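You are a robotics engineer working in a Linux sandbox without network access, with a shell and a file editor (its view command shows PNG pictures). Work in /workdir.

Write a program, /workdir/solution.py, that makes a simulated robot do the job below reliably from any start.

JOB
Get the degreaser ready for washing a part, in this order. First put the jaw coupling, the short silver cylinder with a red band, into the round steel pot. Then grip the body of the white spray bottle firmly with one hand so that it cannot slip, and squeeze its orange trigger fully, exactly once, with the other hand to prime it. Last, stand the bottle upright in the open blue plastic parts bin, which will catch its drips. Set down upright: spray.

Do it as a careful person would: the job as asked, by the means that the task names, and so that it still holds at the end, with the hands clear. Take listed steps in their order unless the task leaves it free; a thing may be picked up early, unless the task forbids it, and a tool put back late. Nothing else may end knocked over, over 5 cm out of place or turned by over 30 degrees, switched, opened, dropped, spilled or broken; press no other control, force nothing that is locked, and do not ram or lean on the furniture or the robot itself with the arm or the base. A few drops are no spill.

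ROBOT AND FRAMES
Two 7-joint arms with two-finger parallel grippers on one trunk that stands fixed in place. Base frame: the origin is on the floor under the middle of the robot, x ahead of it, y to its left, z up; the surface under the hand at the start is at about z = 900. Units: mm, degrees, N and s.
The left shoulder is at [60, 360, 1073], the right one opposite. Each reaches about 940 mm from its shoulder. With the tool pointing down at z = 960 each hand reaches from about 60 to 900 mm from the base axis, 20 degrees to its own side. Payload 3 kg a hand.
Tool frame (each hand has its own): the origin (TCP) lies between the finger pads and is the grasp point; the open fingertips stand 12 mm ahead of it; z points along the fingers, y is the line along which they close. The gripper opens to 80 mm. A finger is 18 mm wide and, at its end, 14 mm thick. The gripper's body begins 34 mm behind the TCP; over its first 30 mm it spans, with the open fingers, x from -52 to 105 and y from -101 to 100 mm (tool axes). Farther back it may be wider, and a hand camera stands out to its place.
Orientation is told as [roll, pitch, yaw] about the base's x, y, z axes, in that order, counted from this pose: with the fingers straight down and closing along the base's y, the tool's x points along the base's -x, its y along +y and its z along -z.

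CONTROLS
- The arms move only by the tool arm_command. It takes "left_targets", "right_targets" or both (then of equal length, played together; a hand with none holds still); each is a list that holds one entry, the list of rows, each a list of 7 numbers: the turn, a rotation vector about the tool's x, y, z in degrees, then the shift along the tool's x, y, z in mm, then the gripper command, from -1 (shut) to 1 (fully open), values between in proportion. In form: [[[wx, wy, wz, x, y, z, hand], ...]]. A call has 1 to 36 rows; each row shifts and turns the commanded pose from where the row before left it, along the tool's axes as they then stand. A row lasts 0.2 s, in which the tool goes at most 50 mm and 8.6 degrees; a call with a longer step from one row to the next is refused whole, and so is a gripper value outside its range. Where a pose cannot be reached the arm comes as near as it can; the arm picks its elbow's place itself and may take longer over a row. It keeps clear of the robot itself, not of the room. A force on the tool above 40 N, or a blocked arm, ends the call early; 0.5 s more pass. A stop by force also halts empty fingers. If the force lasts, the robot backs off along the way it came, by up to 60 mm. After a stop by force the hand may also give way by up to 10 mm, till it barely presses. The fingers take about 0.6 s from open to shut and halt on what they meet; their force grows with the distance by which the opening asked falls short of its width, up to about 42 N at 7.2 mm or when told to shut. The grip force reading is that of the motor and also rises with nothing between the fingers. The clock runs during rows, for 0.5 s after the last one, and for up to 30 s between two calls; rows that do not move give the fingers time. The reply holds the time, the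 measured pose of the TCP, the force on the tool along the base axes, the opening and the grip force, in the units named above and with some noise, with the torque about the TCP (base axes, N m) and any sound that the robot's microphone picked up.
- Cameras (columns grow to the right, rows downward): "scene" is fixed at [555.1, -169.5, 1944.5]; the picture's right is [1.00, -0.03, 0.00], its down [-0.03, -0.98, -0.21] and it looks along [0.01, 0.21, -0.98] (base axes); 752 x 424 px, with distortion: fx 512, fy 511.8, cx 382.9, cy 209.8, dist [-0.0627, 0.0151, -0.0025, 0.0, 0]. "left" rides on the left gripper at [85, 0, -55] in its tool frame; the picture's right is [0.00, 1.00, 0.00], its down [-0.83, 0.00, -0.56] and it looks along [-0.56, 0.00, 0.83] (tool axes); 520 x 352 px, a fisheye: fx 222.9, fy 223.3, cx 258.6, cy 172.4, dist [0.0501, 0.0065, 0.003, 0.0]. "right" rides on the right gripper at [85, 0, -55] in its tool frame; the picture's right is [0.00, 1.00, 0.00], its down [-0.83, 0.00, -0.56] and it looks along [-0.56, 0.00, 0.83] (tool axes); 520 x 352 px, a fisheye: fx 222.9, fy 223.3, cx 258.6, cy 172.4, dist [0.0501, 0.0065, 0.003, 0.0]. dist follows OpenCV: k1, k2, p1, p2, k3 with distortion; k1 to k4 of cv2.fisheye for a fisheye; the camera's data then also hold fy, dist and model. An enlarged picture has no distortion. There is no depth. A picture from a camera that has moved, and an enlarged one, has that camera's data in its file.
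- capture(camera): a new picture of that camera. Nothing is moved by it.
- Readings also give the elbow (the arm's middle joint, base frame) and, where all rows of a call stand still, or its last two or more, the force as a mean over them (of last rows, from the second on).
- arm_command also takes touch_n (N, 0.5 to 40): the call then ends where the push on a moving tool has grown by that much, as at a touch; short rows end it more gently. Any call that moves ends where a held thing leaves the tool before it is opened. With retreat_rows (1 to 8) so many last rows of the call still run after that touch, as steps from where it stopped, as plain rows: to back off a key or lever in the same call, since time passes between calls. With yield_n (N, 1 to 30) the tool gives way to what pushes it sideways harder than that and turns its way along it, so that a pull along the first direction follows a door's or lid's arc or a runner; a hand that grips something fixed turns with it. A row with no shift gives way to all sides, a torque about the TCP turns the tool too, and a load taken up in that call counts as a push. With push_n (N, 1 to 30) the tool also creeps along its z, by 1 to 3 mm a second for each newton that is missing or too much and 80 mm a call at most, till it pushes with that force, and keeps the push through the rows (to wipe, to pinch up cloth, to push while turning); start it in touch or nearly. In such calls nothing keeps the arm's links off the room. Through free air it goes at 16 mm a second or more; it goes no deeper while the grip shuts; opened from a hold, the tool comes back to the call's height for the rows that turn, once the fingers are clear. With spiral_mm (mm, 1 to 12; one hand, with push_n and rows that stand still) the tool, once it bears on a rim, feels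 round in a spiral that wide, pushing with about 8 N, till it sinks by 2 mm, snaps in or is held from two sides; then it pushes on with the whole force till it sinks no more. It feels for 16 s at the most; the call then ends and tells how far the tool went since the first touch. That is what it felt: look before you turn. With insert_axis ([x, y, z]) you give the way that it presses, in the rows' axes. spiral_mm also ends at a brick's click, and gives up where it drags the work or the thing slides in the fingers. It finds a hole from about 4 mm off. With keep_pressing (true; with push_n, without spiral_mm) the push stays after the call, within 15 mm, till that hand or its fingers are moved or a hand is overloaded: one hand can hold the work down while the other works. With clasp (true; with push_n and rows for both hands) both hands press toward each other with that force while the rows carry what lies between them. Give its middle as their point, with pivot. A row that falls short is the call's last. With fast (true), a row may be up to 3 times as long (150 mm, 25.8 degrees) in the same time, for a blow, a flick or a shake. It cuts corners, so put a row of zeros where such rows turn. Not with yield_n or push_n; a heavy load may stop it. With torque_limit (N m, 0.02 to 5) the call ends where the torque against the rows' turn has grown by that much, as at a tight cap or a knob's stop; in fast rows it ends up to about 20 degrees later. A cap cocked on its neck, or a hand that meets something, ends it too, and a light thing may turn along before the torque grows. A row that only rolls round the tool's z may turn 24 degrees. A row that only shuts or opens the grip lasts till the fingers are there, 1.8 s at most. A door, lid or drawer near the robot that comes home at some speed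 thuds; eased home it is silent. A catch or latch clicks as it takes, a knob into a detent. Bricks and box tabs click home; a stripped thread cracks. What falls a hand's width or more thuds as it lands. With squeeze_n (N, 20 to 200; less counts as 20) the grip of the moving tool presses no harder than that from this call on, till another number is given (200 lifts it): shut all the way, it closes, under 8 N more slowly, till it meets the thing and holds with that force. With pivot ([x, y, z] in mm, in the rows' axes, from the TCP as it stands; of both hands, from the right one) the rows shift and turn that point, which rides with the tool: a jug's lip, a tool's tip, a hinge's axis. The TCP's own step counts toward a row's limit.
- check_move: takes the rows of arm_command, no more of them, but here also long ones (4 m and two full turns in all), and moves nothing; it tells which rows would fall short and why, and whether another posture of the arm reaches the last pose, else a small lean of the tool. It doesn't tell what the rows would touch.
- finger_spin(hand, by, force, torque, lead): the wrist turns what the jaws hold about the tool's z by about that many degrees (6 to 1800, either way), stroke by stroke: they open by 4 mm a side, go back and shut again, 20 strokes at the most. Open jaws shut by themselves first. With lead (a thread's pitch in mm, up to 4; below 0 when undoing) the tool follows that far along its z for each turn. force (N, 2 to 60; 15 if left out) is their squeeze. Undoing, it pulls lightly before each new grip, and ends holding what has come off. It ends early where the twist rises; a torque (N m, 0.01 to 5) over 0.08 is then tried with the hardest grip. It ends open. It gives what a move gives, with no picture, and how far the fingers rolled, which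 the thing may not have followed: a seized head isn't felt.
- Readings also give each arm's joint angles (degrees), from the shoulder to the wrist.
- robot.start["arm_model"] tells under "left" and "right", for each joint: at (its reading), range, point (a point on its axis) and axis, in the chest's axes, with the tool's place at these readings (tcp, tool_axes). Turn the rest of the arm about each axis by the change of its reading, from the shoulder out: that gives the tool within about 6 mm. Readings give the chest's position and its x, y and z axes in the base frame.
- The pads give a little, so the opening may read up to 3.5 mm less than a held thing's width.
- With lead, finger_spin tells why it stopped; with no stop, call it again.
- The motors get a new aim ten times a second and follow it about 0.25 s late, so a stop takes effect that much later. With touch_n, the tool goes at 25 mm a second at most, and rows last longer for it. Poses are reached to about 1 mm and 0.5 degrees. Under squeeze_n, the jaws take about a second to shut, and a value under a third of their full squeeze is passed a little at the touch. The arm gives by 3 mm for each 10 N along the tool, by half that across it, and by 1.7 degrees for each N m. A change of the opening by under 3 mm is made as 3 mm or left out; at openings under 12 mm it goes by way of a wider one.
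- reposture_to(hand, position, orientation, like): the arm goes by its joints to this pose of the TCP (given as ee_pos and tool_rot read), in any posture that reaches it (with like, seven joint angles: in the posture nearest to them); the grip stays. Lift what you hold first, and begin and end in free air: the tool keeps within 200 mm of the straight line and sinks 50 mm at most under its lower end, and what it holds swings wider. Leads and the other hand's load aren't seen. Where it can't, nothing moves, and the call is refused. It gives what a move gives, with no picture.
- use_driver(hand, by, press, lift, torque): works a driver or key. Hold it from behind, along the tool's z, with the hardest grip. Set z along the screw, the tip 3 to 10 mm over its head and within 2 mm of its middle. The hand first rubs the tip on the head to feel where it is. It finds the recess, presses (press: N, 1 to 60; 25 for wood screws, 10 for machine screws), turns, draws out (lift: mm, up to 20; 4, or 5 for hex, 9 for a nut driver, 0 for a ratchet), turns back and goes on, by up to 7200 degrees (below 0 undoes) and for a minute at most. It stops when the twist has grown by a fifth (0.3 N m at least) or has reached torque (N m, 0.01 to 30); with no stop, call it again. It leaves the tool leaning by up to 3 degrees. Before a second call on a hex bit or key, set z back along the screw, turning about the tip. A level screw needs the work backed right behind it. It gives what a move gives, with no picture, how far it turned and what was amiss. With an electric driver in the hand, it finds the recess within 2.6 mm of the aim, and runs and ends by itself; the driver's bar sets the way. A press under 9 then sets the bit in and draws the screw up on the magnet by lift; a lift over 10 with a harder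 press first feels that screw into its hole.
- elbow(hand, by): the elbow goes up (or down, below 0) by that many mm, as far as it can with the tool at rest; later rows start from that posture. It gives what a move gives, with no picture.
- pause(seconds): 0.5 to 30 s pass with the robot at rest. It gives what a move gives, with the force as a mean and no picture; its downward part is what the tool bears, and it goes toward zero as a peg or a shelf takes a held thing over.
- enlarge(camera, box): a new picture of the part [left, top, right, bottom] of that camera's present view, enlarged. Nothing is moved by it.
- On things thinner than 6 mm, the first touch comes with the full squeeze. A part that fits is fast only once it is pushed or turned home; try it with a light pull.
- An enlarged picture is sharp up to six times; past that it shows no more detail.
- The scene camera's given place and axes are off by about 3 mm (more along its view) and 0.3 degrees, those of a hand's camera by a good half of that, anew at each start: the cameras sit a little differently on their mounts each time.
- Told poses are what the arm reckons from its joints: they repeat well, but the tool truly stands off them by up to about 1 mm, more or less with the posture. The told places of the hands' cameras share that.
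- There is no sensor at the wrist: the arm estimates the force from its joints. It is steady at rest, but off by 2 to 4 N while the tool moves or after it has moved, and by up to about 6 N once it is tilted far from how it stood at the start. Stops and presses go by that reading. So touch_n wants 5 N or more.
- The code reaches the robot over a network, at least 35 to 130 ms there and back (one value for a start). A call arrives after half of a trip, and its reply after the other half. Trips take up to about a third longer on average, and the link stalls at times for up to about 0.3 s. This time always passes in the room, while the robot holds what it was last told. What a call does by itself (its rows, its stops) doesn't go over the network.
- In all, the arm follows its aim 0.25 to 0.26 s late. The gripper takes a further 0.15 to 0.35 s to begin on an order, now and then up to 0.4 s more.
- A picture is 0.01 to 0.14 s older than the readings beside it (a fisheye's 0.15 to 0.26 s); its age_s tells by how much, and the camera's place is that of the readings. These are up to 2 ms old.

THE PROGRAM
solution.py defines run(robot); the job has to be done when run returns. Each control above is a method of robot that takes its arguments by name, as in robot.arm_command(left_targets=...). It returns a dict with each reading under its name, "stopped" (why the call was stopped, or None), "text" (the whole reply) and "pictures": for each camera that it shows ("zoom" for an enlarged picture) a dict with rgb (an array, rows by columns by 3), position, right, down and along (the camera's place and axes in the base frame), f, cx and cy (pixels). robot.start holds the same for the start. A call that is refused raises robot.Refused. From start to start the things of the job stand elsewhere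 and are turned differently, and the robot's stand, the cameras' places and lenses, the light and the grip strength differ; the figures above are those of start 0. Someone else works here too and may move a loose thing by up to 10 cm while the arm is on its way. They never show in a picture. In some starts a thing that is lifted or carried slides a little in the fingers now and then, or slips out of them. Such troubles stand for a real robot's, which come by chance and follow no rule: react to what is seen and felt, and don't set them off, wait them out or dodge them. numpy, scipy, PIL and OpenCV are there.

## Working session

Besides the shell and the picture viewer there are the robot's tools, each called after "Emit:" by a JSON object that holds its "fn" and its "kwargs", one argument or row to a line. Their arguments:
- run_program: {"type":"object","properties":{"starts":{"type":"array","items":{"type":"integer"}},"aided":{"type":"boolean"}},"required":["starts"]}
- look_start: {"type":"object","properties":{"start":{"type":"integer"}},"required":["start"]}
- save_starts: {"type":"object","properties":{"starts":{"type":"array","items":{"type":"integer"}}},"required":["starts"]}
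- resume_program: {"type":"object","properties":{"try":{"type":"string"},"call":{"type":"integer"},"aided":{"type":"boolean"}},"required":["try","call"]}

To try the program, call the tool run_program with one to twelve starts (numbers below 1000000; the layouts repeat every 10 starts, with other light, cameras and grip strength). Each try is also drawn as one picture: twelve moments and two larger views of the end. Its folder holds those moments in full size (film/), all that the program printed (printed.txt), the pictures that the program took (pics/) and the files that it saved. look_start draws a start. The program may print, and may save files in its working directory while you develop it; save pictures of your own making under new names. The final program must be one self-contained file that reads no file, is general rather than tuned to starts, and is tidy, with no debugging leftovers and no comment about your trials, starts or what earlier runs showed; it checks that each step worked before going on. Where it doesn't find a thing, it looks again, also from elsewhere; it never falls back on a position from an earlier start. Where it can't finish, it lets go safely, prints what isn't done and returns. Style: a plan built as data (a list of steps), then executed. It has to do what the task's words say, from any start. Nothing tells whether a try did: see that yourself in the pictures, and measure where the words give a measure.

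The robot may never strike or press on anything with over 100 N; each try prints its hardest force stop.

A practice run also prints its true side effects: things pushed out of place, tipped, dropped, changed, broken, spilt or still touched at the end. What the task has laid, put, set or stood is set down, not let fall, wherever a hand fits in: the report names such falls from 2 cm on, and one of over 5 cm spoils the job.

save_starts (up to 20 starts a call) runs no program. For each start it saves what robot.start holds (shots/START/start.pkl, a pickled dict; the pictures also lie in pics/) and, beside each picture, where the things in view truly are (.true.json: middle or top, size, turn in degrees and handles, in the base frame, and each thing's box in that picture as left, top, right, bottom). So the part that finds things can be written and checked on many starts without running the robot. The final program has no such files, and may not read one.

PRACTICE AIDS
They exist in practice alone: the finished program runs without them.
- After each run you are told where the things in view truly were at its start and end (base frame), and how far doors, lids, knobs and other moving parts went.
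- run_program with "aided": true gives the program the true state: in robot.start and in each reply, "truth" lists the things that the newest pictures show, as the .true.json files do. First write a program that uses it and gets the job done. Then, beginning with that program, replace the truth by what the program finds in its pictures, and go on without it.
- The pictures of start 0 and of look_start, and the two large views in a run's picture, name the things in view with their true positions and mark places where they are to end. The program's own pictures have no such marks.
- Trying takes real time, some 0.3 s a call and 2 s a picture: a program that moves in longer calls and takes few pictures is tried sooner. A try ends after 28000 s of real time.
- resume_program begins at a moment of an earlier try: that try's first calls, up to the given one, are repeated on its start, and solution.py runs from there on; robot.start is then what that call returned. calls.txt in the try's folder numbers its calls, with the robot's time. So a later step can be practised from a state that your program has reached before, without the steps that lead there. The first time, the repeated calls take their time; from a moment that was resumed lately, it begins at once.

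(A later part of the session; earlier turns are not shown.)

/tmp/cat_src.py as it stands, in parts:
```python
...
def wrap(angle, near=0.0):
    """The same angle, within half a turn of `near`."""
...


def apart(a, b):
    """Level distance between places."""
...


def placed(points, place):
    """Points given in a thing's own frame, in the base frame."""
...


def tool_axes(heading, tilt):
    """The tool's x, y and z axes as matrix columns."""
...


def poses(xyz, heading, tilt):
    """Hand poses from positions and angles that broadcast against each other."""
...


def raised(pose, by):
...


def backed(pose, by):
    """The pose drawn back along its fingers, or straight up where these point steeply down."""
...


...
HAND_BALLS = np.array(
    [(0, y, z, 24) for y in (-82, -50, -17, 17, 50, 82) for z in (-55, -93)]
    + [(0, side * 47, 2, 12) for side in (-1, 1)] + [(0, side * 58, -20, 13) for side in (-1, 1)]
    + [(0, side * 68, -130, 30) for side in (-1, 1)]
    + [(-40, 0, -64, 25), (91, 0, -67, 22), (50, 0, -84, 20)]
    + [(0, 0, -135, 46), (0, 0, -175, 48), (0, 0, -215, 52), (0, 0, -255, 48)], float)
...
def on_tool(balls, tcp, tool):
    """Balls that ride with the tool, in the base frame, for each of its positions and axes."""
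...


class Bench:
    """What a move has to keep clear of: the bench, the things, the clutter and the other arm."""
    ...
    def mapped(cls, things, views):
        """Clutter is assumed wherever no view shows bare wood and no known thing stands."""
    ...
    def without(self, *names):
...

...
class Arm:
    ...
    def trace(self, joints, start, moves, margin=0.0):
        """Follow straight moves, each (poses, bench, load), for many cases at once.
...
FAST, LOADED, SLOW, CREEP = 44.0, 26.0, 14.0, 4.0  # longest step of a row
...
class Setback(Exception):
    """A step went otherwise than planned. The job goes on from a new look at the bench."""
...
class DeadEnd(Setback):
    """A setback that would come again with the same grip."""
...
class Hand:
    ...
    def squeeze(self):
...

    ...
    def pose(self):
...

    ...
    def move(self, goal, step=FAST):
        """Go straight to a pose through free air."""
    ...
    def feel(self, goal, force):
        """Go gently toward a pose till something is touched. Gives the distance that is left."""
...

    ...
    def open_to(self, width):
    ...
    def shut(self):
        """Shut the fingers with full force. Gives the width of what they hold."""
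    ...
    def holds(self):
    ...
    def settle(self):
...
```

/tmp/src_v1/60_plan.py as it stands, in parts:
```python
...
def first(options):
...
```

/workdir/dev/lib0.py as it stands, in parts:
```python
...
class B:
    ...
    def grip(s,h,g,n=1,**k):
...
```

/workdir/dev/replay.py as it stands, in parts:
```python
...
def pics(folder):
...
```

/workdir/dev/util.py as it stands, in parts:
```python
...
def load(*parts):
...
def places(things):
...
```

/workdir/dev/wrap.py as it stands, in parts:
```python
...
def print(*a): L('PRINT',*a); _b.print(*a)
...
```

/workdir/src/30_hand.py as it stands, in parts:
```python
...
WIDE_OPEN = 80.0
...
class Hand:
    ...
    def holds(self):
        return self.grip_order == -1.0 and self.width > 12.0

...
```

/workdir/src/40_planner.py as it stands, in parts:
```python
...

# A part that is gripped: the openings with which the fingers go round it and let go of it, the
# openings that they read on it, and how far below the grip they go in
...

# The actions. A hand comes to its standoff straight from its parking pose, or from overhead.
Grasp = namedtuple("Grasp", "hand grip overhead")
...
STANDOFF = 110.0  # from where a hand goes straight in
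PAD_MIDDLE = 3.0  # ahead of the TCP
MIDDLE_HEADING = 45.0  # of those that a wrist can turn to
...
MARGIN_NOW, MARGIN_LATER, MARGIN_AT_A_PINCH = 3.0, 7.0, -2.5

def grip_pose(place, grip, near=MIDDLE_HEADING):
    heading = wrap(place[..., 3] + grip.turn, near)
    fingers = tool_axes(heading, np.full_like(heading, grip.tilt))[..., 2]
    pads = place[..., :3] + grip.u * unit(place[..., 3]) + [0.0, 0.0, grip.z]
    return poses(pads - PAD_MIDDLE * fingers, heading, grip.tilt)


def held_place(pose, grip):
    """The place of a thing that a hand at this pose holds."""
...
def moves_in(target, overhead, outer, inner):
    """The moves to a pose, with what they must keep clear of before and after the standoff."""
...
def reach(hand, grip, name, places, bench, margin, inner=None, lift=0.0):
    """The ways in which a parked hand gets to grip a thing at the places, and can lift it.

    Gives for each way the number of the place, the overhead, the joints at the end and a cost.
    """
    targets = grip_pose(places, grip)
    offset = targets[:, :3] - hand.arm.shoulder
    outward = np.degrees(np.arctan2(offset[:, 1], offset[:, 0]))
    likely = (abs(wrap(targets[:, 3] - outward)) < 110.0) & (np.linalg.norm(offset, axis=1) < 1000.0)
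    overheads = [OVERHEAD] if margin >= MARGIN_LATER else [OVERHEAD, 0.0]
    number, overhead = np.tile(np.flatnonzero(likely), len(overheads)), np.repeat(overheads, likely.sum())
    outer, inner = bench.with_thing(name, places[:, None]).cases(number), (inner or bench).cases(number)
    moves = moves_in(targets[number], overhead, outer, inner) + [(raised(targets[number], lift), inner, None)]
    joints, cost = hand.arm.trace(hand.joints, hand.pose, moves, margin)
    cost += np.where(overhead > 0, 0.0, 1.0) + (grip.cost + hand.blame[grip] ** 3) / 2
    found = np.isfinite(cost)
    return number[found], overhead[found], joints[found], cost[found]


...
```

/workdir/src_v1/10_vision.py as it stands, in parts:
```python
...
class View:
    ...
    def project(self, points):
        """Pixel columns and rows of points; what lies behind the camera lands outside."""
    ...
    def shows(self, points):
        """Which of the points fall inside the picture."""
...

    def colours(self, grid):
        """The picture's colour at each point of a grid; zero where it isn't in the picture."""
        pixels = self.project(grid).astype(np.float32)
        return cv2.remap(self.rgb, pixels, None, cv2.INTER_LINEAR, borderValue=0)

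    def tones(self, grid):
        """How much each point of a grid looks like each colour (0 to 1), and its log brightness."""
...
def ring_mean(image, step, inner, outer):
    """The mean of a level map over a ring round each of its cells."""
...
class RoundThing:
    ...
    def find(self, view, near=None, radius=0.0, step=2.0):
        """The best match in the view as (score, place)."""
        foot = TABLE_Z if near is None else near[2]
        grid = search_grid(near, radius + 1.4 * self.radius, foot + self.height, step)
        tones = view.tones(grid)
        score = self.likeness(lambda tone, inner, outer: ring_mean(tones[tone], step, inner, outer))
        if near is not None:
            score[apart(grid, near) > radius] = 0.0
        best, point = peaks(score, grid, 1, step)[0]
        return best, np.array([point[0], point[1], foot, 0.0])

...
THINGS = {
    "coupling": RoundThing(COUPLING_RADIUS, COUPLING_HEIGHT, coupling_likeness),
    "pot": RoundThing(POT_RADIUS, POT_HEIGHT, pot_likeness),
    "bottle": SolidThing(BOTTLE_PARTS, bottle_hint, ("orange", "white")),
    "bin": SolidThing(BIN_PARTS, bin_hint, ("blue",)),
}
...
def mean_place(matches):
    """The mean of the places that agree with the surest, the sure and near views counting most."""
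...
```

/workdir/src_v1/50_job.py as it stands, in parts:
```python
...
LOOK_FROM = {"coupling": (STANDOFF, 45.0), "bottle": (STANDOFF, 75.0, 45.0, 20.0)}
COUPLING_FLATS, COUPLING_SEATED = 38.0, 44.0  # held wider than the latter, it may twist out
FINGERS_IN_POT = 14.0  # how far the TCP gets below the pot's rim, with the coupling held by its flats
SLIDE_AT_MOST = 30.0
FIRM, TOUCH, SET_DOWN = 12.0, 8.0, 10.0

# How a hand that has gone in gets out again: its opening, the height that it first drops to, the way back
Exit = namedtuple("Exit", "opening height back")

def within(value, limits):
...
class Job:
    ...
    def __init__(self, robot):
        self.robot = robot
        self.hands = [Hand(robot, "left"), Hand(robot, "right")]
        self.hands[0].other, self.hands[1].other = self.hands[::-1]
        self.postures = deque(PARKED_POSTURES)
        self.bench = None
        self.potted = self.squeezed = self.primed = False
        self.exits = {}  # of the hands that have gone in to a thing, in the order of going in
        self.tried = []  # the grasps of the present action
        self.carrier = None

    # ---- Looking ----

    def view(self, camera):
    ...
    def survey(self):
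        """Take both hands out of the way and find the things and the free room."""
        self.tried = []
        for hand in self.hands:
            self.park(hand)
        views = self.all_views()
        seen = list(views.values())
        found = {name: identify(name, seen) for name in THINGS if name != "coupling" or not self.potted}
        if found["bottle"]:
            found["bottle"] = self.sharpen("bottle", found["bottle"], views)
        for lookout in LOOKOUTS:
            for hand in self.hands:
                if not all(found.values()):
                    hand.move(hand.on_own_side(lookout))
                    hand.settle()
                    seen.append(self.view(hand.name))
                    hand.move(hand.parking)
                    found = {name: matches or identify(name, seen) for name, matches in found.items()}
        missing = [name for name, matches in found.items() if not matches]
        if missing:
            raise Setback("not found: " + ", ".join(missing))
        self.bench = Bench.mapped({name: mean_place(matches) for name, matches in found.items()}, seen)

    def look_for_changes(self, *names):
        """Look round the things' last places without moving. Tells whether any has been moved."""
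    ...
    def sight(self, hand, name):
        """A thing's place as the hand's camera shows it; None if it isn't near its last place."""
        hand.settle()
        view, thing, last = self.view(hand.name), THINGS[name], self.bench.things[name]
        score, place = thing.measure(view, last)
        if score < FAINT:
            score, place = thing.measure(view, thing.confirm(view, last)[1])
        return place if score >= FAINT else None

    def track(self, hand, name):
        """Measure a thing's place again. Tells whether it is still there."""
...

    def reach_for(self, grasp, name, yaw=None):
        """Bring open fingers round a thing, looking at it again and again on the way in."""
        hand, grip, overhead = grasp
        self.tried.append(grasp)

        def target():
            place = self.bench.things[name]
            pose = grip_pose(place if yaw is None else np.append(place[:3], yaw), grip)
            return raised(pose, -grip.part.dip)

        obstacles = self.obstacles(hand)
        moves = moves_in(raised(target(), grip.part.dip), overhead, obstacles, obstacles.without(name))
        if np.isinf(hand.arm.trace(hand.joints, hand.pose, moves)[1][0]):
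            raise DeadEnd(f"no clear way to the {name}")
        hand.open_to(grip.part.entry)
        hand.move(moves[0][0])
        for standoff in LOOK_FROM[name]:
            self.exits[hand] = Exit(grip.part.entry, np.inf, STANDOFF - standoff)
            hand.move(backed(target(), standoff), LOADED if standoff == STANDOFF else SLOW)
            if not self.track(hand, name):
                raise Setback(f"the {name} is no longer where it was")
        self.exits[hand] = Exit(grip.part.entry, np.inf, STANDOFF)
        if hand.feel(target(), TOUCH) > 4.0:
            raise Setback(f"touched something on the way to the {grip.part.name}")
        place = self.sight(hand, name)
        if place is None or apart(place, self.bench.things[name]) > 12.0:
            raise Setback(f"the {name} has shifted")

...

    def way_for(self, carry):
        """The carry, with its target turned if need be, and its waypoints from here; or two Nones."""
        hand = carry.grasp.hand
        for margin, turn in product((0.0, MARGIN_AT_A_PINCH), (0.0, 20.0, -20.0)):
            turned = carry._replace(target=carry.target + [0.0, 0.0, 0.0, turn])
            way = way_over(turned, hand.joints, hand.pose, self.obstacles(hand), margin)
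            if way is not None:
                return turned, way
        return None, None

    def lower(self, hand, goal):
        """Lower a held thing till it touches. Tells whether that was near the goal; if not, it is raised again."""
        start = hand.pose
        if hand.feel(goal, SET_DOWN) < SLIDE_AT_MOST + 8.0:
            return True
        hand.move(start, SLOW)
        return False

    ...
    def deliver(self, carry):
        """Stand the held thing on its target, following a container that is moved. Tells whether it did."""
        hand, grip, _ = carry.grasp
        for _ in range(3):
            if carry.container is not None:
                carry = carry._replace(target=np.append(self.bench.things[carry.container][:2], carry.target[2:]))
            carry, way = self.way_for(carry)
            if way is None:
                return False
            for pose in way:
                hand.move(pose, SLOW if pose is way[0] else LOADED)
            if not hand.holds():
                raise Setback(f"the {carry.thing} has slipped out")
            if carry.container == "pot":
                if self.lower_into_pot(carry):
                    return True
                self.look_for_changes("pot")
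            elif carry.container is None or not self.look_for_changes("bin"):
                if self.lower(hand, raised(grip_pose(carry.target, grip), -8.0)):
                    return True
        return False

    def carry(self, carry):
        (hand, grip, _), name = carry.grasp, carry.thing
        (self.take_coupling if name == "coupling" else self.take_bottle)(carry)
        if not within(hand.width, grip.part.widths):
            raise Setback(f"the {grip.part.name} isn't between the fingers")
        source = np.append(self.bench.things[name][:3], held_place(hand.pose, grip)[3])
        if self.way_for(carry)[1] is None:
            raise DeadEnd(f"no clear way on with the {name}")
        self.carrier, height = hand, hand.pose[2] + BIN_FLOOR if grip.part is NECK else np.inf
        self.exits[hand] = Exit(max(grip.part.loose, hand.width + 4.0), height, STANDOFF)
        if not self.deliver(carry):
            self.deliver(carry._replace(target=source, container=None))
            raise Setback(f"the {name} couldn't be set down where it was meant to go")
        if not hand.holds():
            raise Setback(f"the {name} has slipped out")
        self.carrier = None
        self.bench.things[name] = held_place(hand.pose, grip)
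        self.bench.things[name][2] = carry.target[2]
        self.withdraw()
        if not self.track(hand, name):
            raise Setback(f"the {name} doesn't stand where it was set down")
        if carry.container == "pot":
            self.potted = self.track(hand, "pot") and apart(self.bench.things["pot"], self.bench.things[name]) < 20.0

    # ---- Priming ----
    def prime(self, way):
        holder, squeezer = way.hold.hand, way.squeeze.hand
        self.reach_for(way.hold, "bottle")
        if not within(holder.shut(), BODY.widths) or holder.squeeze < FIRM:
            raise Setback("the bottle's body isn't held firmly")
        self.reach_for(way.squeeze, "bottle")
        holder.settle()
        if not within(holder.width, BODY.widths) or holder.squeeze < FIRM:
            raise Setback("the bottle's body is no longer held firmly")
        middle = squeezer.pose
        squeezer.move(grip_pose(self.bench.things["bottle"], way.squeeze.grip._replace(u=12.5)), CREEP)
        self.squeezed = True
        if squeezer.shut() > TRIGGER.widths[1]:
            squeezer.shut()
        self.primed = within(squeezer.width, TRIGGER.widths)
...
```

```bash
cd /workdir && python - <<'E'
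import re
def sub(path,a,b,n=1):
    s=open(path).read(); assert s.count(a)>=1,(path,a); 
    assert n!=1 or s.count(a)==1,(path,a,s.count(a))
    open(path,'w').write(s.replace(a,b))
p='src/40_planner.py'
s=open(p).read()
i=s.index('# A part that is gripped'); j=s.index('# The actions. A hand')
s=s[:i]+'''# A part that is gripped: the openings with which the fingers go round it and let go of it, and the
# openings that they read when they hold it
Part = namedtuple("Part", "name entry loose widths")
HUB = Part("coupling", WIDE_OPEN, 42.0, (33.0, 58.0))
NECK = Part("bottle's neck", 64.0, 64.0, (8.0, 21.0))
BODY = Part("bottle's body", WIDE_OPEN, WIDE_OPEN, (46.0, 62.0))
TRIGGER = Part("fully drawn trigger", WIDE_OPEN, WIDE_OPEN, (42.0, 53.5))

# A point in the thing's frame, the hand's heading against the thing's yaw, its tilt, how far the
# pads' middle goes beyond the point, and a cost for a grip that is less sure
Grip = namedtuple("Grip", "part u z turn tilt beyond cost", defaults=[0.0, 0.0])
# The bottle is carried with level fingers that close round its neck, under the collar, so that it
# can neither swing nor slide out. From the sides they go in lower, to pass under the trigger.
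CARRYING_GRIPS = {
    "coupling": [Grip(HUB, 0, 51, 0, 90), Grip(HUB, 0, 52, 0, 75, cost=5.0)],
    "bottle": [Grip(NECK, 0, 197, 180 + turn, 180, beyond=20) for turn in (0, -27, 27)]
              + [Grip(NECK, 0, 189, 180 + turn, 180, beyond=21, cost=6.0)
                 for turn in (-60, 60, -90, 90)],
}
BODY_GRIP = Grip(BODY, -27, 98, 0, 30)
TRIGGER_GRIPS = [Grip(TRIGGER, 15.5, 205.5, side * 90, 15) for side in (-1, 1)]

'''+s[j:]
open(p,'w').write(s)
sub(p,'return poses(pads - PAD_MIDDLE * fingers, heading, grip.tilt)','return poses(pads + (grip.beyond - PAD_MIDDLE) * fingers, heading, grip.tilt)')
sub(p,'''    outward = np.degrees(np.arctan2(offset[:, 1], offset[:, 0]))
    likely = (abs(wrap(targets[:, 3] - outward)) < 110.0) & (np.linalg.norm(offset, axis=1) < 1000.0)
''','''    outward = np.degrees(np.arctan2(offset[:, 1], offset[:, 0])) + (180.0 if grip.tilt > 90 else 0.0)
    likely = (abs(wrap(targets[:, 3] - outward)) < 110.0) & (np.linalg.norm(offset, axis=1) < 1000.0)
''')
sub('src/30_hand.py','self.width > 12.0','self.width > 6.0')
E
time python dev/t_plan.py 0 1 2 3 4 5 6 7 8 9 2>&1 | cut -c1-170
```

```text
== start 0 {'coupling': [775.0, -229.0, 900.0, 113.0], 'pot': [574.0, 49.0, 900.0, -29.0], 'bottle': [755.0, 116.0, 900.0, -179.0], 'bin': [635.0, 256.0, 900.0, 172.0]}
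   carry coupling right coupling turn 0 tilt 90 over 0 [ 775. -229.  900.   15.] -> [574.  49. 906.  45.] pot 0.7 s
   carry bottle left neck turn 270 tilt 180 over 150 [ 755.  116.  900. -179.] -> [ 525. -150.  900.  140.] None 11.3 s
   carry bottle right neck turn 153 tilt 180 over 150 [ 525. -150.  900.  140.] -> [ 615. -105.  900.  100.] None 11.8 s
   prime right body turn 0 tilt 30 over 0 | left trigger turn -90 tilt 15 over 150 0.8 s
   carry bottle right neck turn 153 tilt 180 over 150 [ 615. -105.  900.  100.] -> [635. 256. 904. 136.] bin 0.9 s
== start 1 {'coupling': [690.0, -462.0, 900.0, 85.0], 'pot': [616.0, -112.0, 900.0, -19.0], 'bottle': [793.0, -220.0, 900.0, -1.0], 'bin': [626.0, 244.0, 900.0, 36.0]}
   carry coupling right coupling turn 0 tilt 90 over 150 [ 690. -462.  900.    0.] -> [ 616. -112.  906.   30.] pot 0.6 s
   carry bottle right neck turn 153 tilt 180 over 150 [ 793. -220.  900.   -1.] -> [ 615. -330.  900.  -40.] None 14.8 s
   prime left body turn 0 tilt 30 over 150 | right trigger turn 90 tilt 15 over 150 1.0 s
   carry bottle right neck turn 153 tilt 180 over 150 [ 615. -330.  900.  -40.] -> [626. 244. 904.  36.] bin 1.1 s
== start 2 {'coupling': [705.0, -166.0, 900.0, -61.0], 'pot': [559.0, 322.0, 900.0, 90.0], 'bottle': [818.0, -143.0, 900.0, 81.0], 'bin': [702.0, 117.0, 900.0, -110.0]}
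   carry coupling left coupling turn 0 tilt 75 over 0 [ 705. -166.  900.  -30.] -> [559. 322. 906.  60.] pot 0.6 s
   prime right body turn 0 tilt 30 over 150 | left trigger turn -90 tilt 15 over 0 0.8 s
   carry bottle right neck turn 180 tilt 180 over 150 [ 818. -143.  900.   81.] -> [702. 117. 904.  94.] bin 0.9 s
== start 3 {'coupling': [756.0, -225.0, 900.0, -11.0], 'pot': [569.0, 132.0, 900.0, -155.0], 'bottle': [802.0, 96.0, 900.0, 172.0], 'bin': [908.0, 296.0, 900.0, -88.0]}
   carry coupling right coupling turn 0 tilt 90 over 150 [ 756. -225.  900.    0.] -> [569. 132. 906.  45.] pot 0.7 s
   carry bottle right neck turn 90 tilt 180 over 150 [802.  96. 900. 172.] -> [ 525.  -15.  900. -140.] None 13.8 s
   carry bottle left neck turn 180 tilt 180 over 150 [ 525.  -15.  900. -140.] -> [ 660.  -60.  900. -100.] None 14.3 s
   prime left body turn 0 tilt 30 over 150 | right trigger turn 90 tilt 15 over 0 0.5 s
   carry bottle left neck turn 180 tilt 180 over 150 [ 660.  -60.  900. -100.] -> [908. 296. 904. -52.] bin 0.7 s
== start 4 {'coupling': [713.0, -268.0, 900.0, -34.0], 'pot': [631.0, -39.0, 900.0, -26.0], 'bottle': [793.0, -145.0, 900.0, 105.0], 'bin': [849.0, 167.0, 900.0, -13.0]}
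   carry coupling right coupling turn 0 tilt 90 over 150 [ 713. -268.  900.   15.] -> [631. -39. 906.  30.] pot 0.6 s
   carry bottle right neck turn 153 tilt 180 over 150 [ 793. -145.  900.  105.] -> [ 480. -105.  900.  120.] None 14.8 s
   prime right body turn 0 tilt 30 over 150 | left trigger turn -90 tilt 15 over 150 0.7 s
   carry bottle left neck turn 270 tilt 180 over 150 [ 480. -105.  900.  120.] -> [849. 167. 904. 191.] bin 0.8 s
== start 5 {'coupling': [633.0, -123.0, 900.0, -78.0], 'pot': [642.0, 31.0, 900.0, 53.0], 'bottle': [755.0, -119.0, 900.0, 2.0], 'bin': [812.0, 240.0, 900.0, 110.0]}
   carry coupling right coupling turn 0 tilt 90 over 150 [ 633. -123.  900.   45.] -> [642.  31. 906.  60.] pot 0.6 s
   prime left body turn 0 tilt 30 over 0 | right trigger turn 90 tilt 15 over 150 0.9 s
   carry bottle left neck turn 120 tilt 180 over 150 [ 755. -119.  900.    2.] -> [812. 240. 904. 326.] bin 1.0 s
== start 6 {'coupling': [773.0, -247.0, 900.0, -154.0], 'pot': [523.0, -22.0, 900.0, 19.0], 'bottle': [718.0, 122.0, 900.0, 3.0], 'bin': [502.0, 312.0, 900.0, 102.0]}
   carry coupling right coupling turn 0 tilt 90 over 0 [ 773. -247.  900.    0.] -> [523. -22. 906.  30.] pot 0.7 s
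   prime right body turn 0 tilt 30 over 150 | left trigger turn -90 tilt 15 over 150 0.9 s
   carry bottle right neck turn 153 tilt 180 over 150 [718. 122. 900.   3.] -> [502. 312. 904.  66.] bin 1.0 s
== start 7 {'coupling': [749.0, -318.0, 900.0, -164.0], 'pot': [695.0, -194.0, 900.0, -6.0], 'bottle': [572.0, -210.0, 900.0, -59.0], 'bin': [718.0, 249.0, 900.0, 54.0]}
   carry bottle left neck turn 153 tilt 180 over 150 [ 572. -210.  900.  -59.] -> [ 525.   75.  900. -100.] None 13.9 s
   carry coupling right coupling turn 0 tilt 90 over 150 [ 749. -318.  900.   75.] -> [ 695. -194.  906.   90.] pot 0.6 s
   prime left body turn 0 tilt 30 over 150 | right trigger turn 90 tilt 15 over 150 0.7 s
   carry bottle left neck turn 180 tilt 180 over 150 [ 525.   75.  900. -100.] -> [718. 249. 904. 270.] bin 0.9 s
== start 8 {'coupling': [649.0, 133.0, 900.0, -96.0], 'pot': [611.0, 271.0, 900.0, -123.0], 'bottle': [754.0, 92.0, 900.0, 34.0], 'bin': [874.0, 326.0, 900.0, 158.0]}
   carry coupling left coupling turn 0 tilt 75 over 150 [649. 133. 900. -30.] -> [611. 271. 906. -15.] pot 0.5 s
   prime right body turn 0 tilt 30 over 150 | left trigger turn -90 tilt 15 over 150 0.6 s
   carry bottle left neck turn 90 tilt 180 over 150 [754.  92. 900.  34.] -> [874. 326. 904. 374.] bin 0.7 s
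== start 9 {'coupling': [770.0, -253.0, 900.0, -48.0], 'pot': [469.0, 163.0, 900.0, 77.0], 'bottle': [703.0, -119.0, 900.0, 10.0], 'bin': [675.0, 209.0, 900.0, -105.0]}
   carry coupling right coupling turn 0 tilt 75 over 150 [ 770. -253.  900.   90.] -> [469. 163. 906. 120.] pot 0.6 s
   prime left body turn 0 tilt 30 over 150 | right trigger turn 90 tilt 15 over 0 0.9 s
   carry bottle right neck turn 153 tilt 180 over 150 [ 703. -119.  900.   10.] -> [675. 209. 904.  39.] bin 1.1 s
real	1m58.841s
user	1m49.599s
sys	0m8.517s
```

```bash
cd /workdir && sed -n 1,32p src/40_planner.py && grep -n "dip\|HEAD\b" src/*.py; echo ---; grep -E "CARRY|PRIME|STOP|Setback|False|inhand" runs/016_start35/log.txt | cut -c1-150 | head -30; echo ---; grep -B12 -A3 "no clear way" runs/016_start34/log.txt | cut -c1-170 | head -40
```

```text
# --------------------------------------------------------------------------------------------
# Choosing hands, grips and places
# --------------------------------------------------------------------------------------------

# A part that is gripped: the openings with which the fingers go round it and let go of it, and the
# openings that they read when they hold it
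Part = namedtuple("Part", "name entry loose widths")
HUB = Part("coupling", WIDE_OPEN, 42.0, (33.0, 58.0))
NECK = Part("bottle's neck", 64.0, 64.0, (8.0, 21.0))
BODY = Part("bottle's body", WIDE_OPEN, WIDE_OPEN, (46.0, 62.0))
TRIGGER = Part("fully drawn trigger", WIDE_OPEN, WIDE_OPEN, (42.0, 53.5))

# A point in the thing's frame, the hand's heading against the thing's yaw, its tilt, how far the
# pads' middle goes beyond the point, and a cost for a grip that is less sure
Grip = namedtuple("Grip", "part u z turn tilt beyond cost", defaults=[0.0, 0.0])
# The bottle is carried with level fingers that close round its neck, under the collar, so that it
# can neither swing nor slide out. From the sides they go in lower, to pass under the trigger.
CARRYING_GRIPS = {
    "coupling": [Grip(HUB, 0, 51, 0, 90), Grip(HUB, 0, 52, 0, 75, cost=5.0)],
    "bottle": [Grip(NECK, 0, 197, 180 + turn, 180, beyond=20) for turn in (0, -27, 27)]
              + [Grip(NECK, 0, 189, 180 + turn, 180, beyond=21, cost=6.0)
                 for turn in (-60, 60, -90, 90)],
}
BODY_GRIP = Grip(BODY, -27, 98, 0, 30)
TRIGGER_GRIPS = [Grip(TRIGGER, 15.5, 205.5, side * 90, 15) for side in (-1, 1)]

# The actions. A hand comes to its standoff straight from its parking pose, or from overhead.
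Grasp = namedtuple("Grasp", "hand grip overhead")
Carry = namedtuple("Carry", "thing grasp source target container")
Prime = namedtuple("Prime", "hold squeeze")

CONTAINER = {"coupling": "pot", "bottle": "bin"}
src/20_arm.py:7:OVERHEAD = 150.0  # a plain way to a pose comes down on it from this high
src/20_arm.py:227:            ways[:, 1], ways[:, 2] = raised(goal, OVERHEAD), raised(start, OVERHEAD)
src/40_planner.py:121:    overheads = [OVERHEAD] if margin >= MARGIN_LATER else [OVERHEAD, 0.0]
src/50_job.py:126:            return raised(pose, -grip.part.dip)
src/50_job.py:129:        moves = moves_in(raised(target(), grip.part.dip), overhead, obstacles, obstacles.without(name))
src/50_job.py:182:        if grip.part.dip:
src/50_job.py:184:            hand.move(raised(hand.pose, grip.part.dip), CREEP)
---
[ 11    10] CARRY coupling right coupling turn 0 tilt 90 over 150 [630.0, -126.0, 900.0, 30.0] -> [641.0, 27.0, 906.0, 45.0] pot
[ 22    34]   inhand [2.0, 0.0, -26.0, 0.0] z 954.1 w 38.5
[ 24    39] STOP stopped in row 6 (right hand): the held thing left the tool; the commanded pose is now the measured one
[ 24    39]   inhand [48.0, 22.0, -137.0, 0.0] z 1064.8 w 0.0
[ 24    39] PRINT Setback: the right hand was stopped in row 6 (right hand): the held thing left the tool; the commanded pose is now the measured one
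[ 41    56] CARRY coupling left coupling turn 0 tilt 90 over 150 [571.0, -134.0, 900.0, -60.0] -> [641.0, 26.0, 906.0, -45.0] pot
[ 52    81]   inhand [-1.0, 0.0, -26.0, 0.0] z 953.9 w 38.2
[ 53    85]   inhand [-1.0, -0.0, -31.0, 0.0] z 1064.9 w 37.8
[ 59    91] track left pot False [641.0, 29.0, 900.0, 0.0] err [-1.0, -1.5, 0.0, 0.0] tilt 0 tcp z 1054.4
[ 64    93] changes False [('pot', 'err [-1.0, -1.5, 0.0, 0.0] tilt 0')]
[ 65    96]   inhand [-1.0, 0.0, -37.0, 0.0] z 1065.6 w 37.8
[ 69   101] track left pot False [641.0, 29.0, 900.0, 0.0] err [-1.0, -1.5, 0.0, 0.0] tilt 0 tcp z 1064.6
[ 73   102] changes False [('pot', 'err [-1.0, -1.5, 0.0, 0.0] tilt 0')]
[ 78   111] track left pot False [641.0, 29.0, 900.0, 0.0] err [-1.0, -1.5, 0.0, 0.0] tilt 0 tcp z 1065.7
[ 82   112] changes False [('pot', 'err [-1.0, -1.5, 0.0, 0.0] tilt 0')]
[ 86   124] PRINT Setback: the coupling couldn't be set down where it was meant to go
[ 94   134] changes False [('coupling', 'err [0.4, -1.2, 0.0, 0.0] tilt 0'), ('pot', 'err [-1.0, -1.5, 0.0, 0.0] tilt 0'), ('bottle', 'err [7.3, -8.6,
[103   144] CARRY coupling right coupling turn 0 tilt 90 over 150 [571.0, -134.0, 900.0, 45.0] -> [642.0, 27.0, 906.0, 60.0] pot
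[115   168]   inhand [4.0, 1.0, -26.0, 0.0] z 953.9 w 38.5
[119   175]   inhand [3.0, 1.0, -31.0, 1.0] z 1066.2 w 37.8
[141   201] PRIME right body turn 0 tilt 30 over 150 | left trigger turn -90 tilt 15 over 150
[197   282] CARRY bottle left head turn 0 tilt 42 over 0 [762.0, -127.0, 900.0, 3.0] -> [816.0, 237.0, 904.0, 330.0] bin
[214   308]   inhand [4.0, 0.0, -123.0, 0.0] z 1157.8 w 24.1
[222   318] changes False [('bin', 'err [3.7, -2.9, 0.0, 3.9] tilt 0')]
---
[113   176] survey bin [850.0, 162.0, 900.0, -14.0] err [1.0, -5.5, 0.0, -1.2] tilt 0
[113   176]   cpu 4.0 joints [[-0.0, -52.0, -8.0, 129.0, -6.0, 103.0, -7.0], [-1.0, -52.0, -8.0, 129.0, -6.0, 103.0, -7.0]]
[113   176] PRIME right body turn 0 tilt 30 over 150 | left trigger turn -90 tilt 15 over 150
[115   190] move right [584.0, -263.0, 1204.0, 120.0, 30.0] off 1.8 dq 5.0 w 80.0
[116   192] move right [584.0, -263.0, 1054.0, 120.0, 30.0] off 0.3 dq 0.0 w 80.0
[118   194] track right bottle True [522.0, -149.0, 900.0, 120.0] err [-2.4, 3.4, 0.0, 0.4] tilt 0 tcp z 1054.6
[121   196] track right bottle True [522.0, -150.0, 900.0, 122.0] err [-2.4, 2.2, 0.0, 2.5] tilt 0 tcp z 1037.1
[124   199] track right bottle True [520.0, -150.0, 900.0, 128.0] err [-4.6, 2.9, 0.0, 8.2] tilt 0 tcp z 1022.2
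[127   202] track right bottle True [519.0, -149.0, 900.0, 129.0] err [-5.4, 3.8, 0.0, 9.2] tilt 0 tcp z 1009.0
[128   205] feel right left 0.4 z 999.6 w 80.0 [2.5, -2.7, -0.3]
[130   206] track right bottle True [518.0, -150.0, 900.0, 131.0] err [-6.3, 2.2, 0.0, 10.7] tilt 0 tcp z 999.6
[131   208] shut right 55.5 37.6
[131   208] PRINT Setback: no clear way to the bottle
[133   213] move right [599.0, -246.0, 1054.0, 129.0, 30.0] off 1.1 dq 1.0 w 79.7
[137   214] changes False [('pot', 'err [-2.2, -4.0, 0.0, 0.0] tilt 0'), ('bottle', 'err [-5.4, 3.8, 0.0, 9.2] tilt 0'), ('bin', 'err [1.0, -5.5, 0.0, -1.2] tilt 0')]
[138   221] move right [477.0, -338.0, 1183.0, 76.0, 61.0] off 0.6 dq 2.0 w 79.7
```

```bash
cd /workdir && cat > dev/trk.py <<'E'
import sys,re,glob,collections,numpy as np
D=collections.defaultdict(list)
for f in sorted(sum((glob.glob(f'runs/{p}*/log.txt') for p in sys.argv[1:]),[])):
    cur=None;k=0
    for l in open(f):
        t=l[12:].strip()
        m=re.search(r'err (\[.*?\]) tilt ([\d.]+)',t)
        if t.startswith('survey') and m and float(m[2])<3: D['survey '+t.split()[1]].append(eval(m[1]))
        if t.startswith('PRIME'): cur='hold';k=0
        elif t.startswith('CARRY'): w=t.split(); cur=w[3]+(w[5].lstrip('-') if w[3]=='neck' else '');k=0
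        elif t.startswith('shut') and cur=='hold': cur='trig';k=0
        elif t.startswith('shut'): k=10
        elif t.startswith('track') and cur and ' True ' in t and m and float(m[2])<3:
            D[f'{cur} {t.split()[2]} {k:02d}'].append(eval(m[1])); k+=1
for k in sorted(D):
    e=np.array(D[k]); d=np.hypot(e[:,0],e[:,1]); y=abs(e[:,3])
    print(f'{k:24s} n {len(e):3d}  xy med {np.median(d):4.1f} p90 {np.percentile(d,90):4.1f} max {d.max():5.1f} | yaw med {np.median(y):4.1f} p90 {np.percentile(y,90):4.1f} max {y.max():5.1f}')
E
python dev/trk.py 011 013 016 | grep -v "^neck\|^head"; grep -B10 -A1 "no clear way" runs/016_start37/log.txt | cut -c1-170 | head -30
```

```text
coupling coupling 00     n  63  xy med  1.6 p90  2.9 max   3.7 | yaw med  0.0 p90  0.0 max   0.0
coupling coupling 01     n  56  xy med  1.9 p90  2.9 max   3.7 | yaw med  0.0 p90  0.0 max   0.0
coupling coupling 02     n  49  xy med  3.7 p90  5.8 max   9.2 | yaw med  0.0 p90  0.0 max   0.0
coupling coupling 10     n   1  xy med  1.3 p90  1.3 max   1.3 | yaw med  0.0 p90  0.0 max   0.0
coupling coupling 12     n  34  xy med  1.8 p90  2.9 max   3.7 | yaw med  0.0 p90  0.0 max   0.0
coupling pot 10          n  36  xy med  1.7 p90  3.4 max   4.1 | yaw med  0.0 p90  0.0 max   0.0
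coupling pot 11          n  35  xy med  1.7 p90  3.4 max   3.8 | yaw med  0.0 p90  0.0 max   0.0
coupling pot 13          n  34  xy med  1.6 p90  3.3 max   3.9 | yaw med  0.0 p90  0.0 max   0.0
hold bottle 00           n  40  xy med  2.8 p90  6.0 max   8.4 | yaw med  0.9 p90  4.0 max   6.1
hold bottle 01           n  40  xy med  2.6 p90  6.5 max   7.9 | yaw med  1.2 p90  2.8 max   5.7
hold bottle 02           n  40  xy med  2.5 p90  6.2 max   8.2 | yaw med  1.0 p90  3.3 max   8.2
hold bottle 03           n  40  xy med  2.5 p90  6.2 max   9.2 | yaw med  1.1 p90  3.1 max   9.2
hold bottle 04           n  39  xy med  2.8 p90  6.6 max   7.5 | yaw med  1.0 p90  4.8 max  10.7
survey bin               n 219  xy med  3.0 p90  6.5 max  10.4 | yaw med  1.0 p90  3.6 max 179.1
survey bottle            n 211  xy med  3.7 p90  7.9 max  18.1 | yaw med  0.5 p90  1.3 max 132.0
survey coupling          n  68  xy med  3.3 p90  5.3 max   6.6 | yaw med  0.0 p90  0.0 max   0.0
survey pot               n 219  xy med  2.8 p90  4.4 max   6.6 | yaw med  0.0 p90  0.0 max   0.0
trig bottle 00           n  32  xy med  2.4 p90  4.0 max   5.9 | yaw med  1.5 p90  2.3 max   4.9
trig bottle 01           n  32  xy med  2.4 p90  3.6 max   5.3 | yaw med  1.1 p90  2.3 max   2.9
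trig bottle 02           n  32  xy med  2.2 p90  3.2 max   4.5 | yaw med  0.8 p90  1.2 max   1.6
trig bottle 03           n  32  xy med  2.2 p90  3.9 max   4.3 | yaw med  0.4 p90  0.8 max   1.7
trig bottle 04           n  32  xy med  2.0 p90  3.4 max   4.1 | yaw med  0.9 p90  1.5 max   1.8
[146   232] PRIME left body turn 0 tilt 30 over 150 | right trigger turn 90 tilt 15 over 150
[148   242] move left [475.0, 29.0, 1204.0, 13.0, 30.0] off 0.4 dq 1.0 w 79.7
[149   245] move left [475.0, 29.0, 1054.0, 13.0, 30.0] off 0.9 dq 0.0 w 79.7
[151   246] track left bottle True [601.0, 61.0, 900.0, 14.0] err [2.3, 2.4, 0.0, 1.2] tilt 0 tcp z 1054.7
[154   249] track left bottle True [599.0, 60.0, 900.0, 12.0] err [-0.2, 1.2, 0.0, -0.9] tilt 0 tcp z 1036.8
[157   252] track left bottle True [597.0, 59.0, 900.0, 12.0] err [-1.7, 0.6, 0.0, -1.2] tilt 0 tcp z 1021.7
[160   254] track left bottle True [598.0, 59.0, 900.0, 11.0] err [-1.3, 0.6, 0.0, -2.2] tilt 0 tcp z 1010.1
[161   257] feel left left 0.5 z 999.1 w 79.7 [1.3, -0.5, -1.7]
[163   258] track left bottle True [598.0, 60.0, 900.0, 12.0] err [-0.8, 1.2, 0.0, -0.9] tilt 0 tcp z 999.1
[164   260] shut left 54.0 45.1
[164   260] PRINT Setback: no clear way to the bottle
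[166   265] move left [475.0, 35.0, 1054.0, 11.0, 30.0] off 1.0 dq 1.0 w 79.9
```

```bash
cd /workdir && python dev/pp.py runs/016_start35 /tmp/a.png 56,57,59,61,62,63,69,117,118,121,122 && grep -n "track.* pot" runs/016_start35/log.txt | cut -c1-140
```

```text
47:[ 56    89] track left pot True [641.0, 29.0, 900.0, 0.0] err [-1.0, -1.5, 0.0, 0.0] tilt 0 tcp z 1064.8
48:[ 59    91] track left pot False [641.0, 29.0, 900.0, 0.0] err [-1.0, -1.5, 0.0, 0.0] tilt 0 tcp z 1054.4
53:[ 69   101] track left pot False [641.0, 29.0, 900.0, 0.0] err [-1.0, -1.5, 0.0, 0.0] tilt 0 tcp z 1064.6
57:[ 78   111] track left pot False [641.0, 29.0, 900.0, 0.0] err [-1.0, -1.5, 0.0, 0.0] tilt 0 tcp z 1065.7
86:[121   176] track right pot True [641.0, 28.0, 900.0, 0.0] err [-0.8, -3.3, 0.0, 0.0] tilt 0 tcp z 1066.2
87:[124   179] track right pot True [641.0, 28.0, 900.0, 0.0] err [-1.2, -3.2, 0.0, 0.0] tilt 0 tcp z 1053.7
91:[132   193] track right pot True [641.0, 28.0, 900.0, 0.0] err [-1.1, -3.6, 0.0, 0.0] tilt 0 tcp z 1075.6
```

View /tmp/a.png

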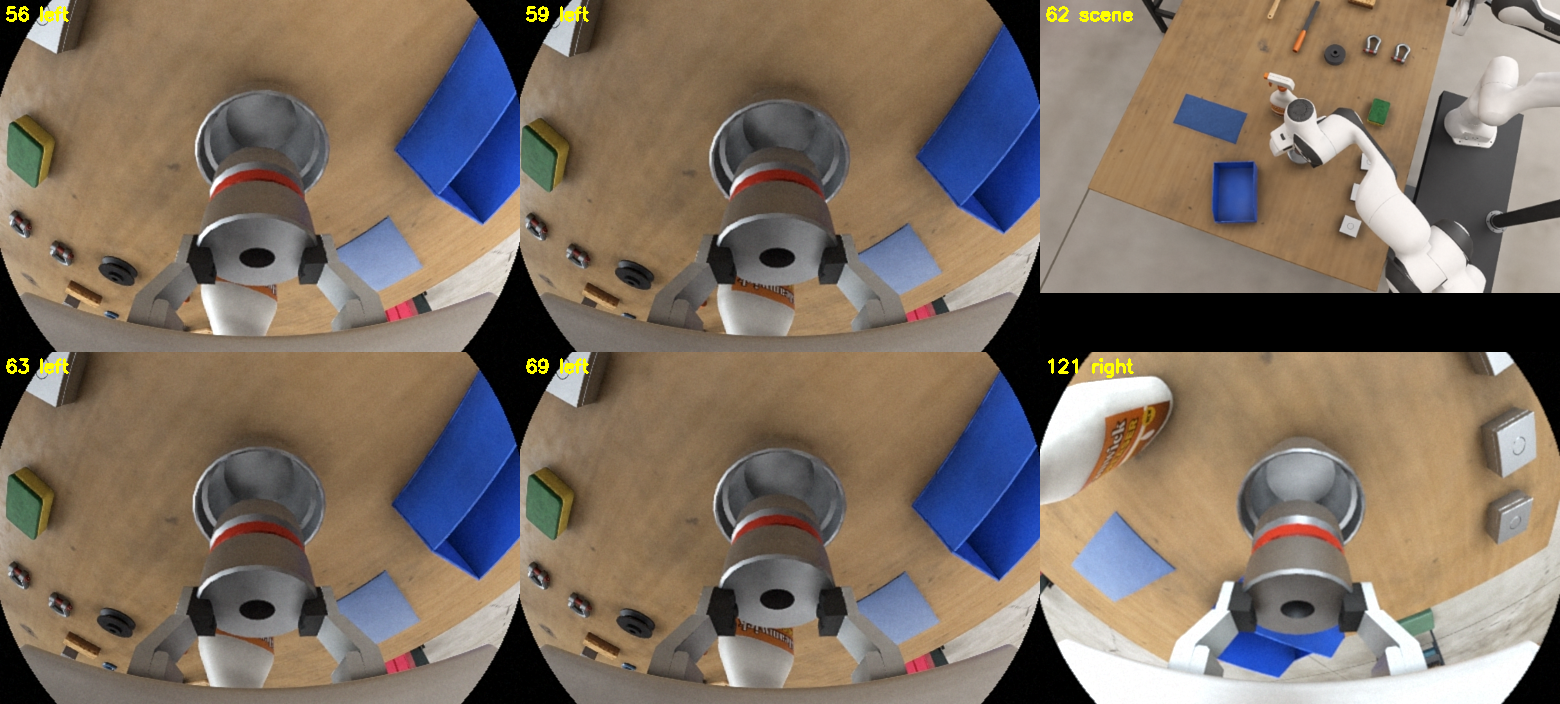

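```bash
cd /workdir && cat > /tmp/mv.py <<'E'
import pickle,glob,re,numpy as np
for f in sorted(glob.glob('runs/01[136]*/pics.pkl')):
    P=pickle.load(open(f,'rb')); log=open(f.replace('pics.pkl','log.txt')).read().splitlines()
    shuts=[int(l[1:4]) for l in log if l[12:].strip().startswith('shut')]
    out=[]
    for (n0,_,_,_,a),(n1,_,_,_,b) in zip(P,P[1:]):
        for k in ('coupling','pot','bottle','bin'):
            if k in a and k in b:
                d=np.hypot(*(a[k]-b[k])[:2])
                if d>6 and (k in('pot','bin') or not any(n1-25<=s<=n1 for s in shuts)): out.append(f'{k}@{n1} {d:.0f}mm {(b[k][3]-a[k][3]+180)%360-180:.0f}deg')
    if out: print(f.split('/')[1],out[:5])
E
python /tmp/mv.py | cut -c1-200
```

```text
011_start6 ['coupling@16 60mm 0deg']
011_start9 ['coupling@17 95mm 3deg']
013_start21 ['coupling@18 68mm 1deg']
013_start26 ['coupling@17 89mm -6deg']
016_start22 ['pot@32 18mm 50deg']
016_start26 ['pot@67 11mm -1deg']
016_start34 ['coupling@20 94mm 5deg']
016_start35 ['coupling@92 175mm -15deg']
016_start37 ['coupling@58 64mm -2deg', 'bottle@235 249mm 65deg', 'bottle@242 288mm 65deg', 'bottle@252 115mm -32deg', 'bin@252 179mm -9deg']
016_start39 ['coupling@18 84mm 1deg']
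```

```bash
cd /workdir && cat > /tmp/ed.py <<'E'
def sub(path,a,b):
    s=open(path).read(); assert s.count(a)==1,(path,a,s.count(a))
    open(path,'w').write(s.replace(a,b))
def between(path,a,b,new):
    s=open(path).read(); assert s.count(a)==1,(path,a,s.count(a)); i=s.index(a); j=s.index(b,i) if b else len(s)
    open(path,'w').write(s[:i]+new+s[j:])
E
python - <<'E'
import sys; sys.path.insert(0,'/tmp')
from ed import *
p='src/40_planner.py'
sub(p,'''def grip_pose(place, grip, near=MIDDLE_HEADING):
    heading = wrap(place[..., 3] + grip.turn, near)
''','''def grip_pose(place, grip, heading=None):
    """The hand's pose for a grip on a thing at the place, with the grip's own heading or the given."""
    if heading is None:
        heading = wrap(place[..., 3] + grip.turn, MIDDLE_HEADING)
''')
p='src/10_vision.py'
sub(p,'''    def colours(self, grid):''','''    def blank_out(self, points):
        """Treat the part of the picture that the points enclose as unseen."""
        pixels = self.project(points[self.shows(points)]).astype(np.int32)
        if len(pixels):
            cv2.fillConvexPoly(self.rgb, cv2.convexHull(pixels), 0)

    def colours(self, grid):''')
sub(p,'''        score = self.likeness(lambda tone, inner, outer: ring_mean(tones[tone], step, inner, outer))
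''','''        score = self.likeness(lambda tone, *ring: ring_mean(tones[tone], step, *ring)
                              / np.maximum(ring_mean(tones["seen"], step, *ring), 0.6))
''')
p='src/50_job.py'
sub(p,'''# How a hand that has gone in gets out again: its opening, the height that it first drops to, the way back
Exit = namedtuple("Exit", "opening height back")''','''# How a hand that has gone in gets out again: its opening, how far it draws back, and the height
# that it comes down to first if the bottle has slid in its fingers
Exit = namedtuple("Exit", "opening back height", defaults=[STANDOFF, np.inf])''')
sub(p,"        self.carrier = None\n\n    # ---- Looking","        self.load = None  # the carry that is under way\n\n    # ---- Looking")
sub(p,'''        view, thing, last = self.view(hand.name), THINGS[name], self.bench.things[name]
''','''        view, thing, last = self.view(hand.name), THINGS[name], self.bench.things[name]
        if self.load is not None:
            held = held_place(hand.pose, self.load.grasp.grip)
            view.blank_out(placed(THINGS[self.load.thing].outline, held - [0.0, 0.0, 6.0, 0.0]))
''')
between(p,'    def reach_for(','    def way_for(','''    def reach_for(self, grasp, name, planned):
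        """Bring open fingers round a thing, looking at it again and again on the way in."""
        hand, grip, overhead = grasp
        heading = grip_pose(planned, grip)[3]
        self.tried.append(grasp)

        def target():
            return grip_pose(self.bench.things[name], grip, heading)

        obstacles = self.obstacles(hand)
        moves = moves_in(target(), overhead, obstacles, obstacles.without(name))
        if np.isinf(hand.arm.trace(hand.joints, hand.pose, moves, MARGIN_AT_A_PINCH)[1][0]):
            raise DeadEnd(f"no clear way to the {name}")
        hand.open_to(grip.part.entry)
        hand.move(moves[0][0])
        for standoff in LOOK_FROM[name]:
            self.exits[hand] = Exit(grip.part.entry, STANDOFF - standoff)
            hand.move(backed(target(), standoff), LOADED if standoff == STANDOFF else SLOW)
            if not self.track(hand, name):
                raise Setback(f"the {name} is no longer where it was")
            if name == "bottle" and abs(wrap(self.bench.things[name][3] - planned[3])) > 15.0:
                raise Setback("the bottle has been turned")
        self.exits[hand] = Exit(grip.part.entry)
        if hand.feel(target(), TOUCH) > 4.0:
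            raise Setback(f"touched something on the way to the {grip.part.name}")
        place = self.sight(hand, name)
        if place is None or apart(place, self.bench.things[name]) > 12.0:
            raise Setback(f"the {name} has shifted")

    def withdraw(self):
        """Set down whatever is carried, let go, and draw the hands back, the last one first."""
        load, self.load = self.load, None
        if load is not None:
            hand = load.grasp.hand
            hand.settle()
            if hand.holds():
                hand.feel(raised(hand.pose, -300.0), SET_DOWN)
        while self.exits:
            hand, way = self.exits.popitem()
            if hand.holds() and within(hand.pose[2] - way.height, (2.0, SLIDE_AT_MOST)):
                hand.open_to(hand.width + 10.0)
                hand.feel(raised(hand.pose, way.height - hand.pose[2]), TOUCH)
            hand.open_to(way.opening)
            hand.move(backed(hand.pose, way.back), SLOW)

    # ---- Carrying ----

    def seat_coupling(self, hand):
        """While the coupling sits badly in the fingers, turn it on the spot and grip it afresh."""
        start, turns = hand.pose, np.array([40.0, -40.0, 25.0, -25.0, 12.0, -12.0])
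        turned = start + np.outer(turns, [0, 0, 0, 1, 0])
        moves = [(turned, self.obstacles(hand).without("coupling"), None)]
        cost = hand.arm.trace(hand.joints, start, moves)[1] - abs(turns) / 5.0
        for _ in range(4):
            if hand.width > COUPLING_SEATED and np.isfinite(cost.min()):
                hand.move(turned[np.argmin(cost)], LOADED)
                hand.open_to(76.0)
                hand.move(start, LOADED)
                hand.shut()

''')
sub(p,'''        start = hand.pose
        if hand.feel(goal, SET_DOWN) < SLIDE_AT_MOST + 8.0:
            return True
''','''        start = hand.pose
        if hand.feel(goal, SET_DOWN) < SLIDE_AT_MOST + 8.0 or not hand.holds():
            return True
''')
sub(p,'''            elif carry.container is None or not self.look_for_changes("bin"):
                if self.lower(hand, raised(grip_pose(carry.target, grip), -8.0)):
                    return True
''','''            elif carry.container is None or not self.look_for_changes("bin"):
                down = grip_pose(carry.target, grip)
                if grip.part is NECK:
                    self.exits[hand] = Exit(NECK.loose, height=down[2])
                if self.lower(hand, raised(down, -8.0)):
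                    return True
''')
between(p,"        (self.take_coupling if","        if not self.deliver(carry):",'''        self.reach_for(carry.grasp, name, carry.source)
        hand.shut()
        if name == "coupling":
            self.seat_coupling(hand)
        if not within(hand.width, grip.part.widths):
            raise Setback(f"the {grip.part.name} isn't between the fingers")
        source = np.append(self.bench.things[name][:3], carry.source[3])
        if self.way_for(carry)[1] is None:
            raise DeadEnd(f"no clear way on with the {name}")
        self.load, self.exits[hand] = carry, Exit(max(grip.part.loose, hand.width + 4.0))
''')
sub(p,"        self.carrier = None\n        self.bench","        self.load = None\n        self.bench")
sub(p,'''        self.reach_for(way.hold, "bottle")''','''        planned = self.bench.things["bottle"]
        self.reach_for(way.hold, "bottle", planned)''')
sub(p,'self.reach_for(way.squeeze, "bottle")','self.reach_for(way.squeeze, "bottle", planned)')
sub(p,'''        squeezer.move(grip_pose(self.bench.things["bottle"], way.squeeze.grip._replace(u=12.5)), CREEP)''','''        drawn = way.squeeze.grip._replace(u=12.5)
        squeezer.move(grip_pose(self.bench.things["bottle"], drawn, middle[3]), CREEP)''')
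sub(p,'''        self.bench = Bench.mapped({name: mean_place(matches) for name, matches in found.items()}, seen)
''','''        places = {name: mean_place(matches) for name, matches in found.items()}
        if "coupling" in places and apart(places["coupling"], places["pot"]) < IN_POT:
            self.potted = True
            del places["coupling"]
        self.bench = Bench.mapped(places, seen)
''')
sub(p,'''self.bench.things[name]) < 20.0
''','''self.bench.things[name]) < IN_POT
''')
sub(p,"SLIDE_AT_MOST = 30.0\n","IN_POT = 35.0  # the coupling can only be this near the pot's middle by being in it\nSLIDE_AT_MOST = 30.0\n")
E
grep -n "carrier" src/*.py; ./build.sh dev
python - <<'E'
import sys; sys.path.insert(0,'/workdir/dev')
from t_plan import *
pl=np.array([700.,0,900,0])
a=grip_pose(pl,BODY_GRIP); A=on_tool(HAND_BALLS,a[None,:3],tool_axes(a[None,3],a[None,4]))[0]
for gr in TRIGGER_GRIPS:
  for s in (110,60,30,0):
    b=backed(grip_pose(pl,gr),s); B=on_tool(HAND_BALLS,b[None,:3],tool_axes(b[None,3],b[None,4]))[0]
    G_=cdist(A[:,:3],B[:,:3])-A[:,3:]-B[:,3]; i,j=np.unravel_index(G_.argmin(),G_.shape); print(s,round(G_.min(),1),HAND_BALLS[i],HAND_BALLS[j])
E
```

```text
1530 solution.py
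110 83.3 [  0.  82. -55.  24.] [  0. -47.   2.  12.]
60 50.4 [-40.   0. -64.  25.] [  0. -47.   2.  12.]
30 28.3 [-40.   0. -64.  25.] [  0. -47.   2.  12.]
0 14.9 [-40.   0. -64.  25.] [  0. -47.   2.  12.]
110 83.3 [  0. -82. -55.  24.] [ 0. 47.  2. 12.]
60 50.4 [-40.   0. -64.  25.] [ 0. 47.  2. 12.]
30 28.3 [-40.   0. -64.  25.] [ 0. 47.  2. 12.]
0 14.9 [-40.   0. -64.  25.] [ 0. 47.  2. 12.]
```

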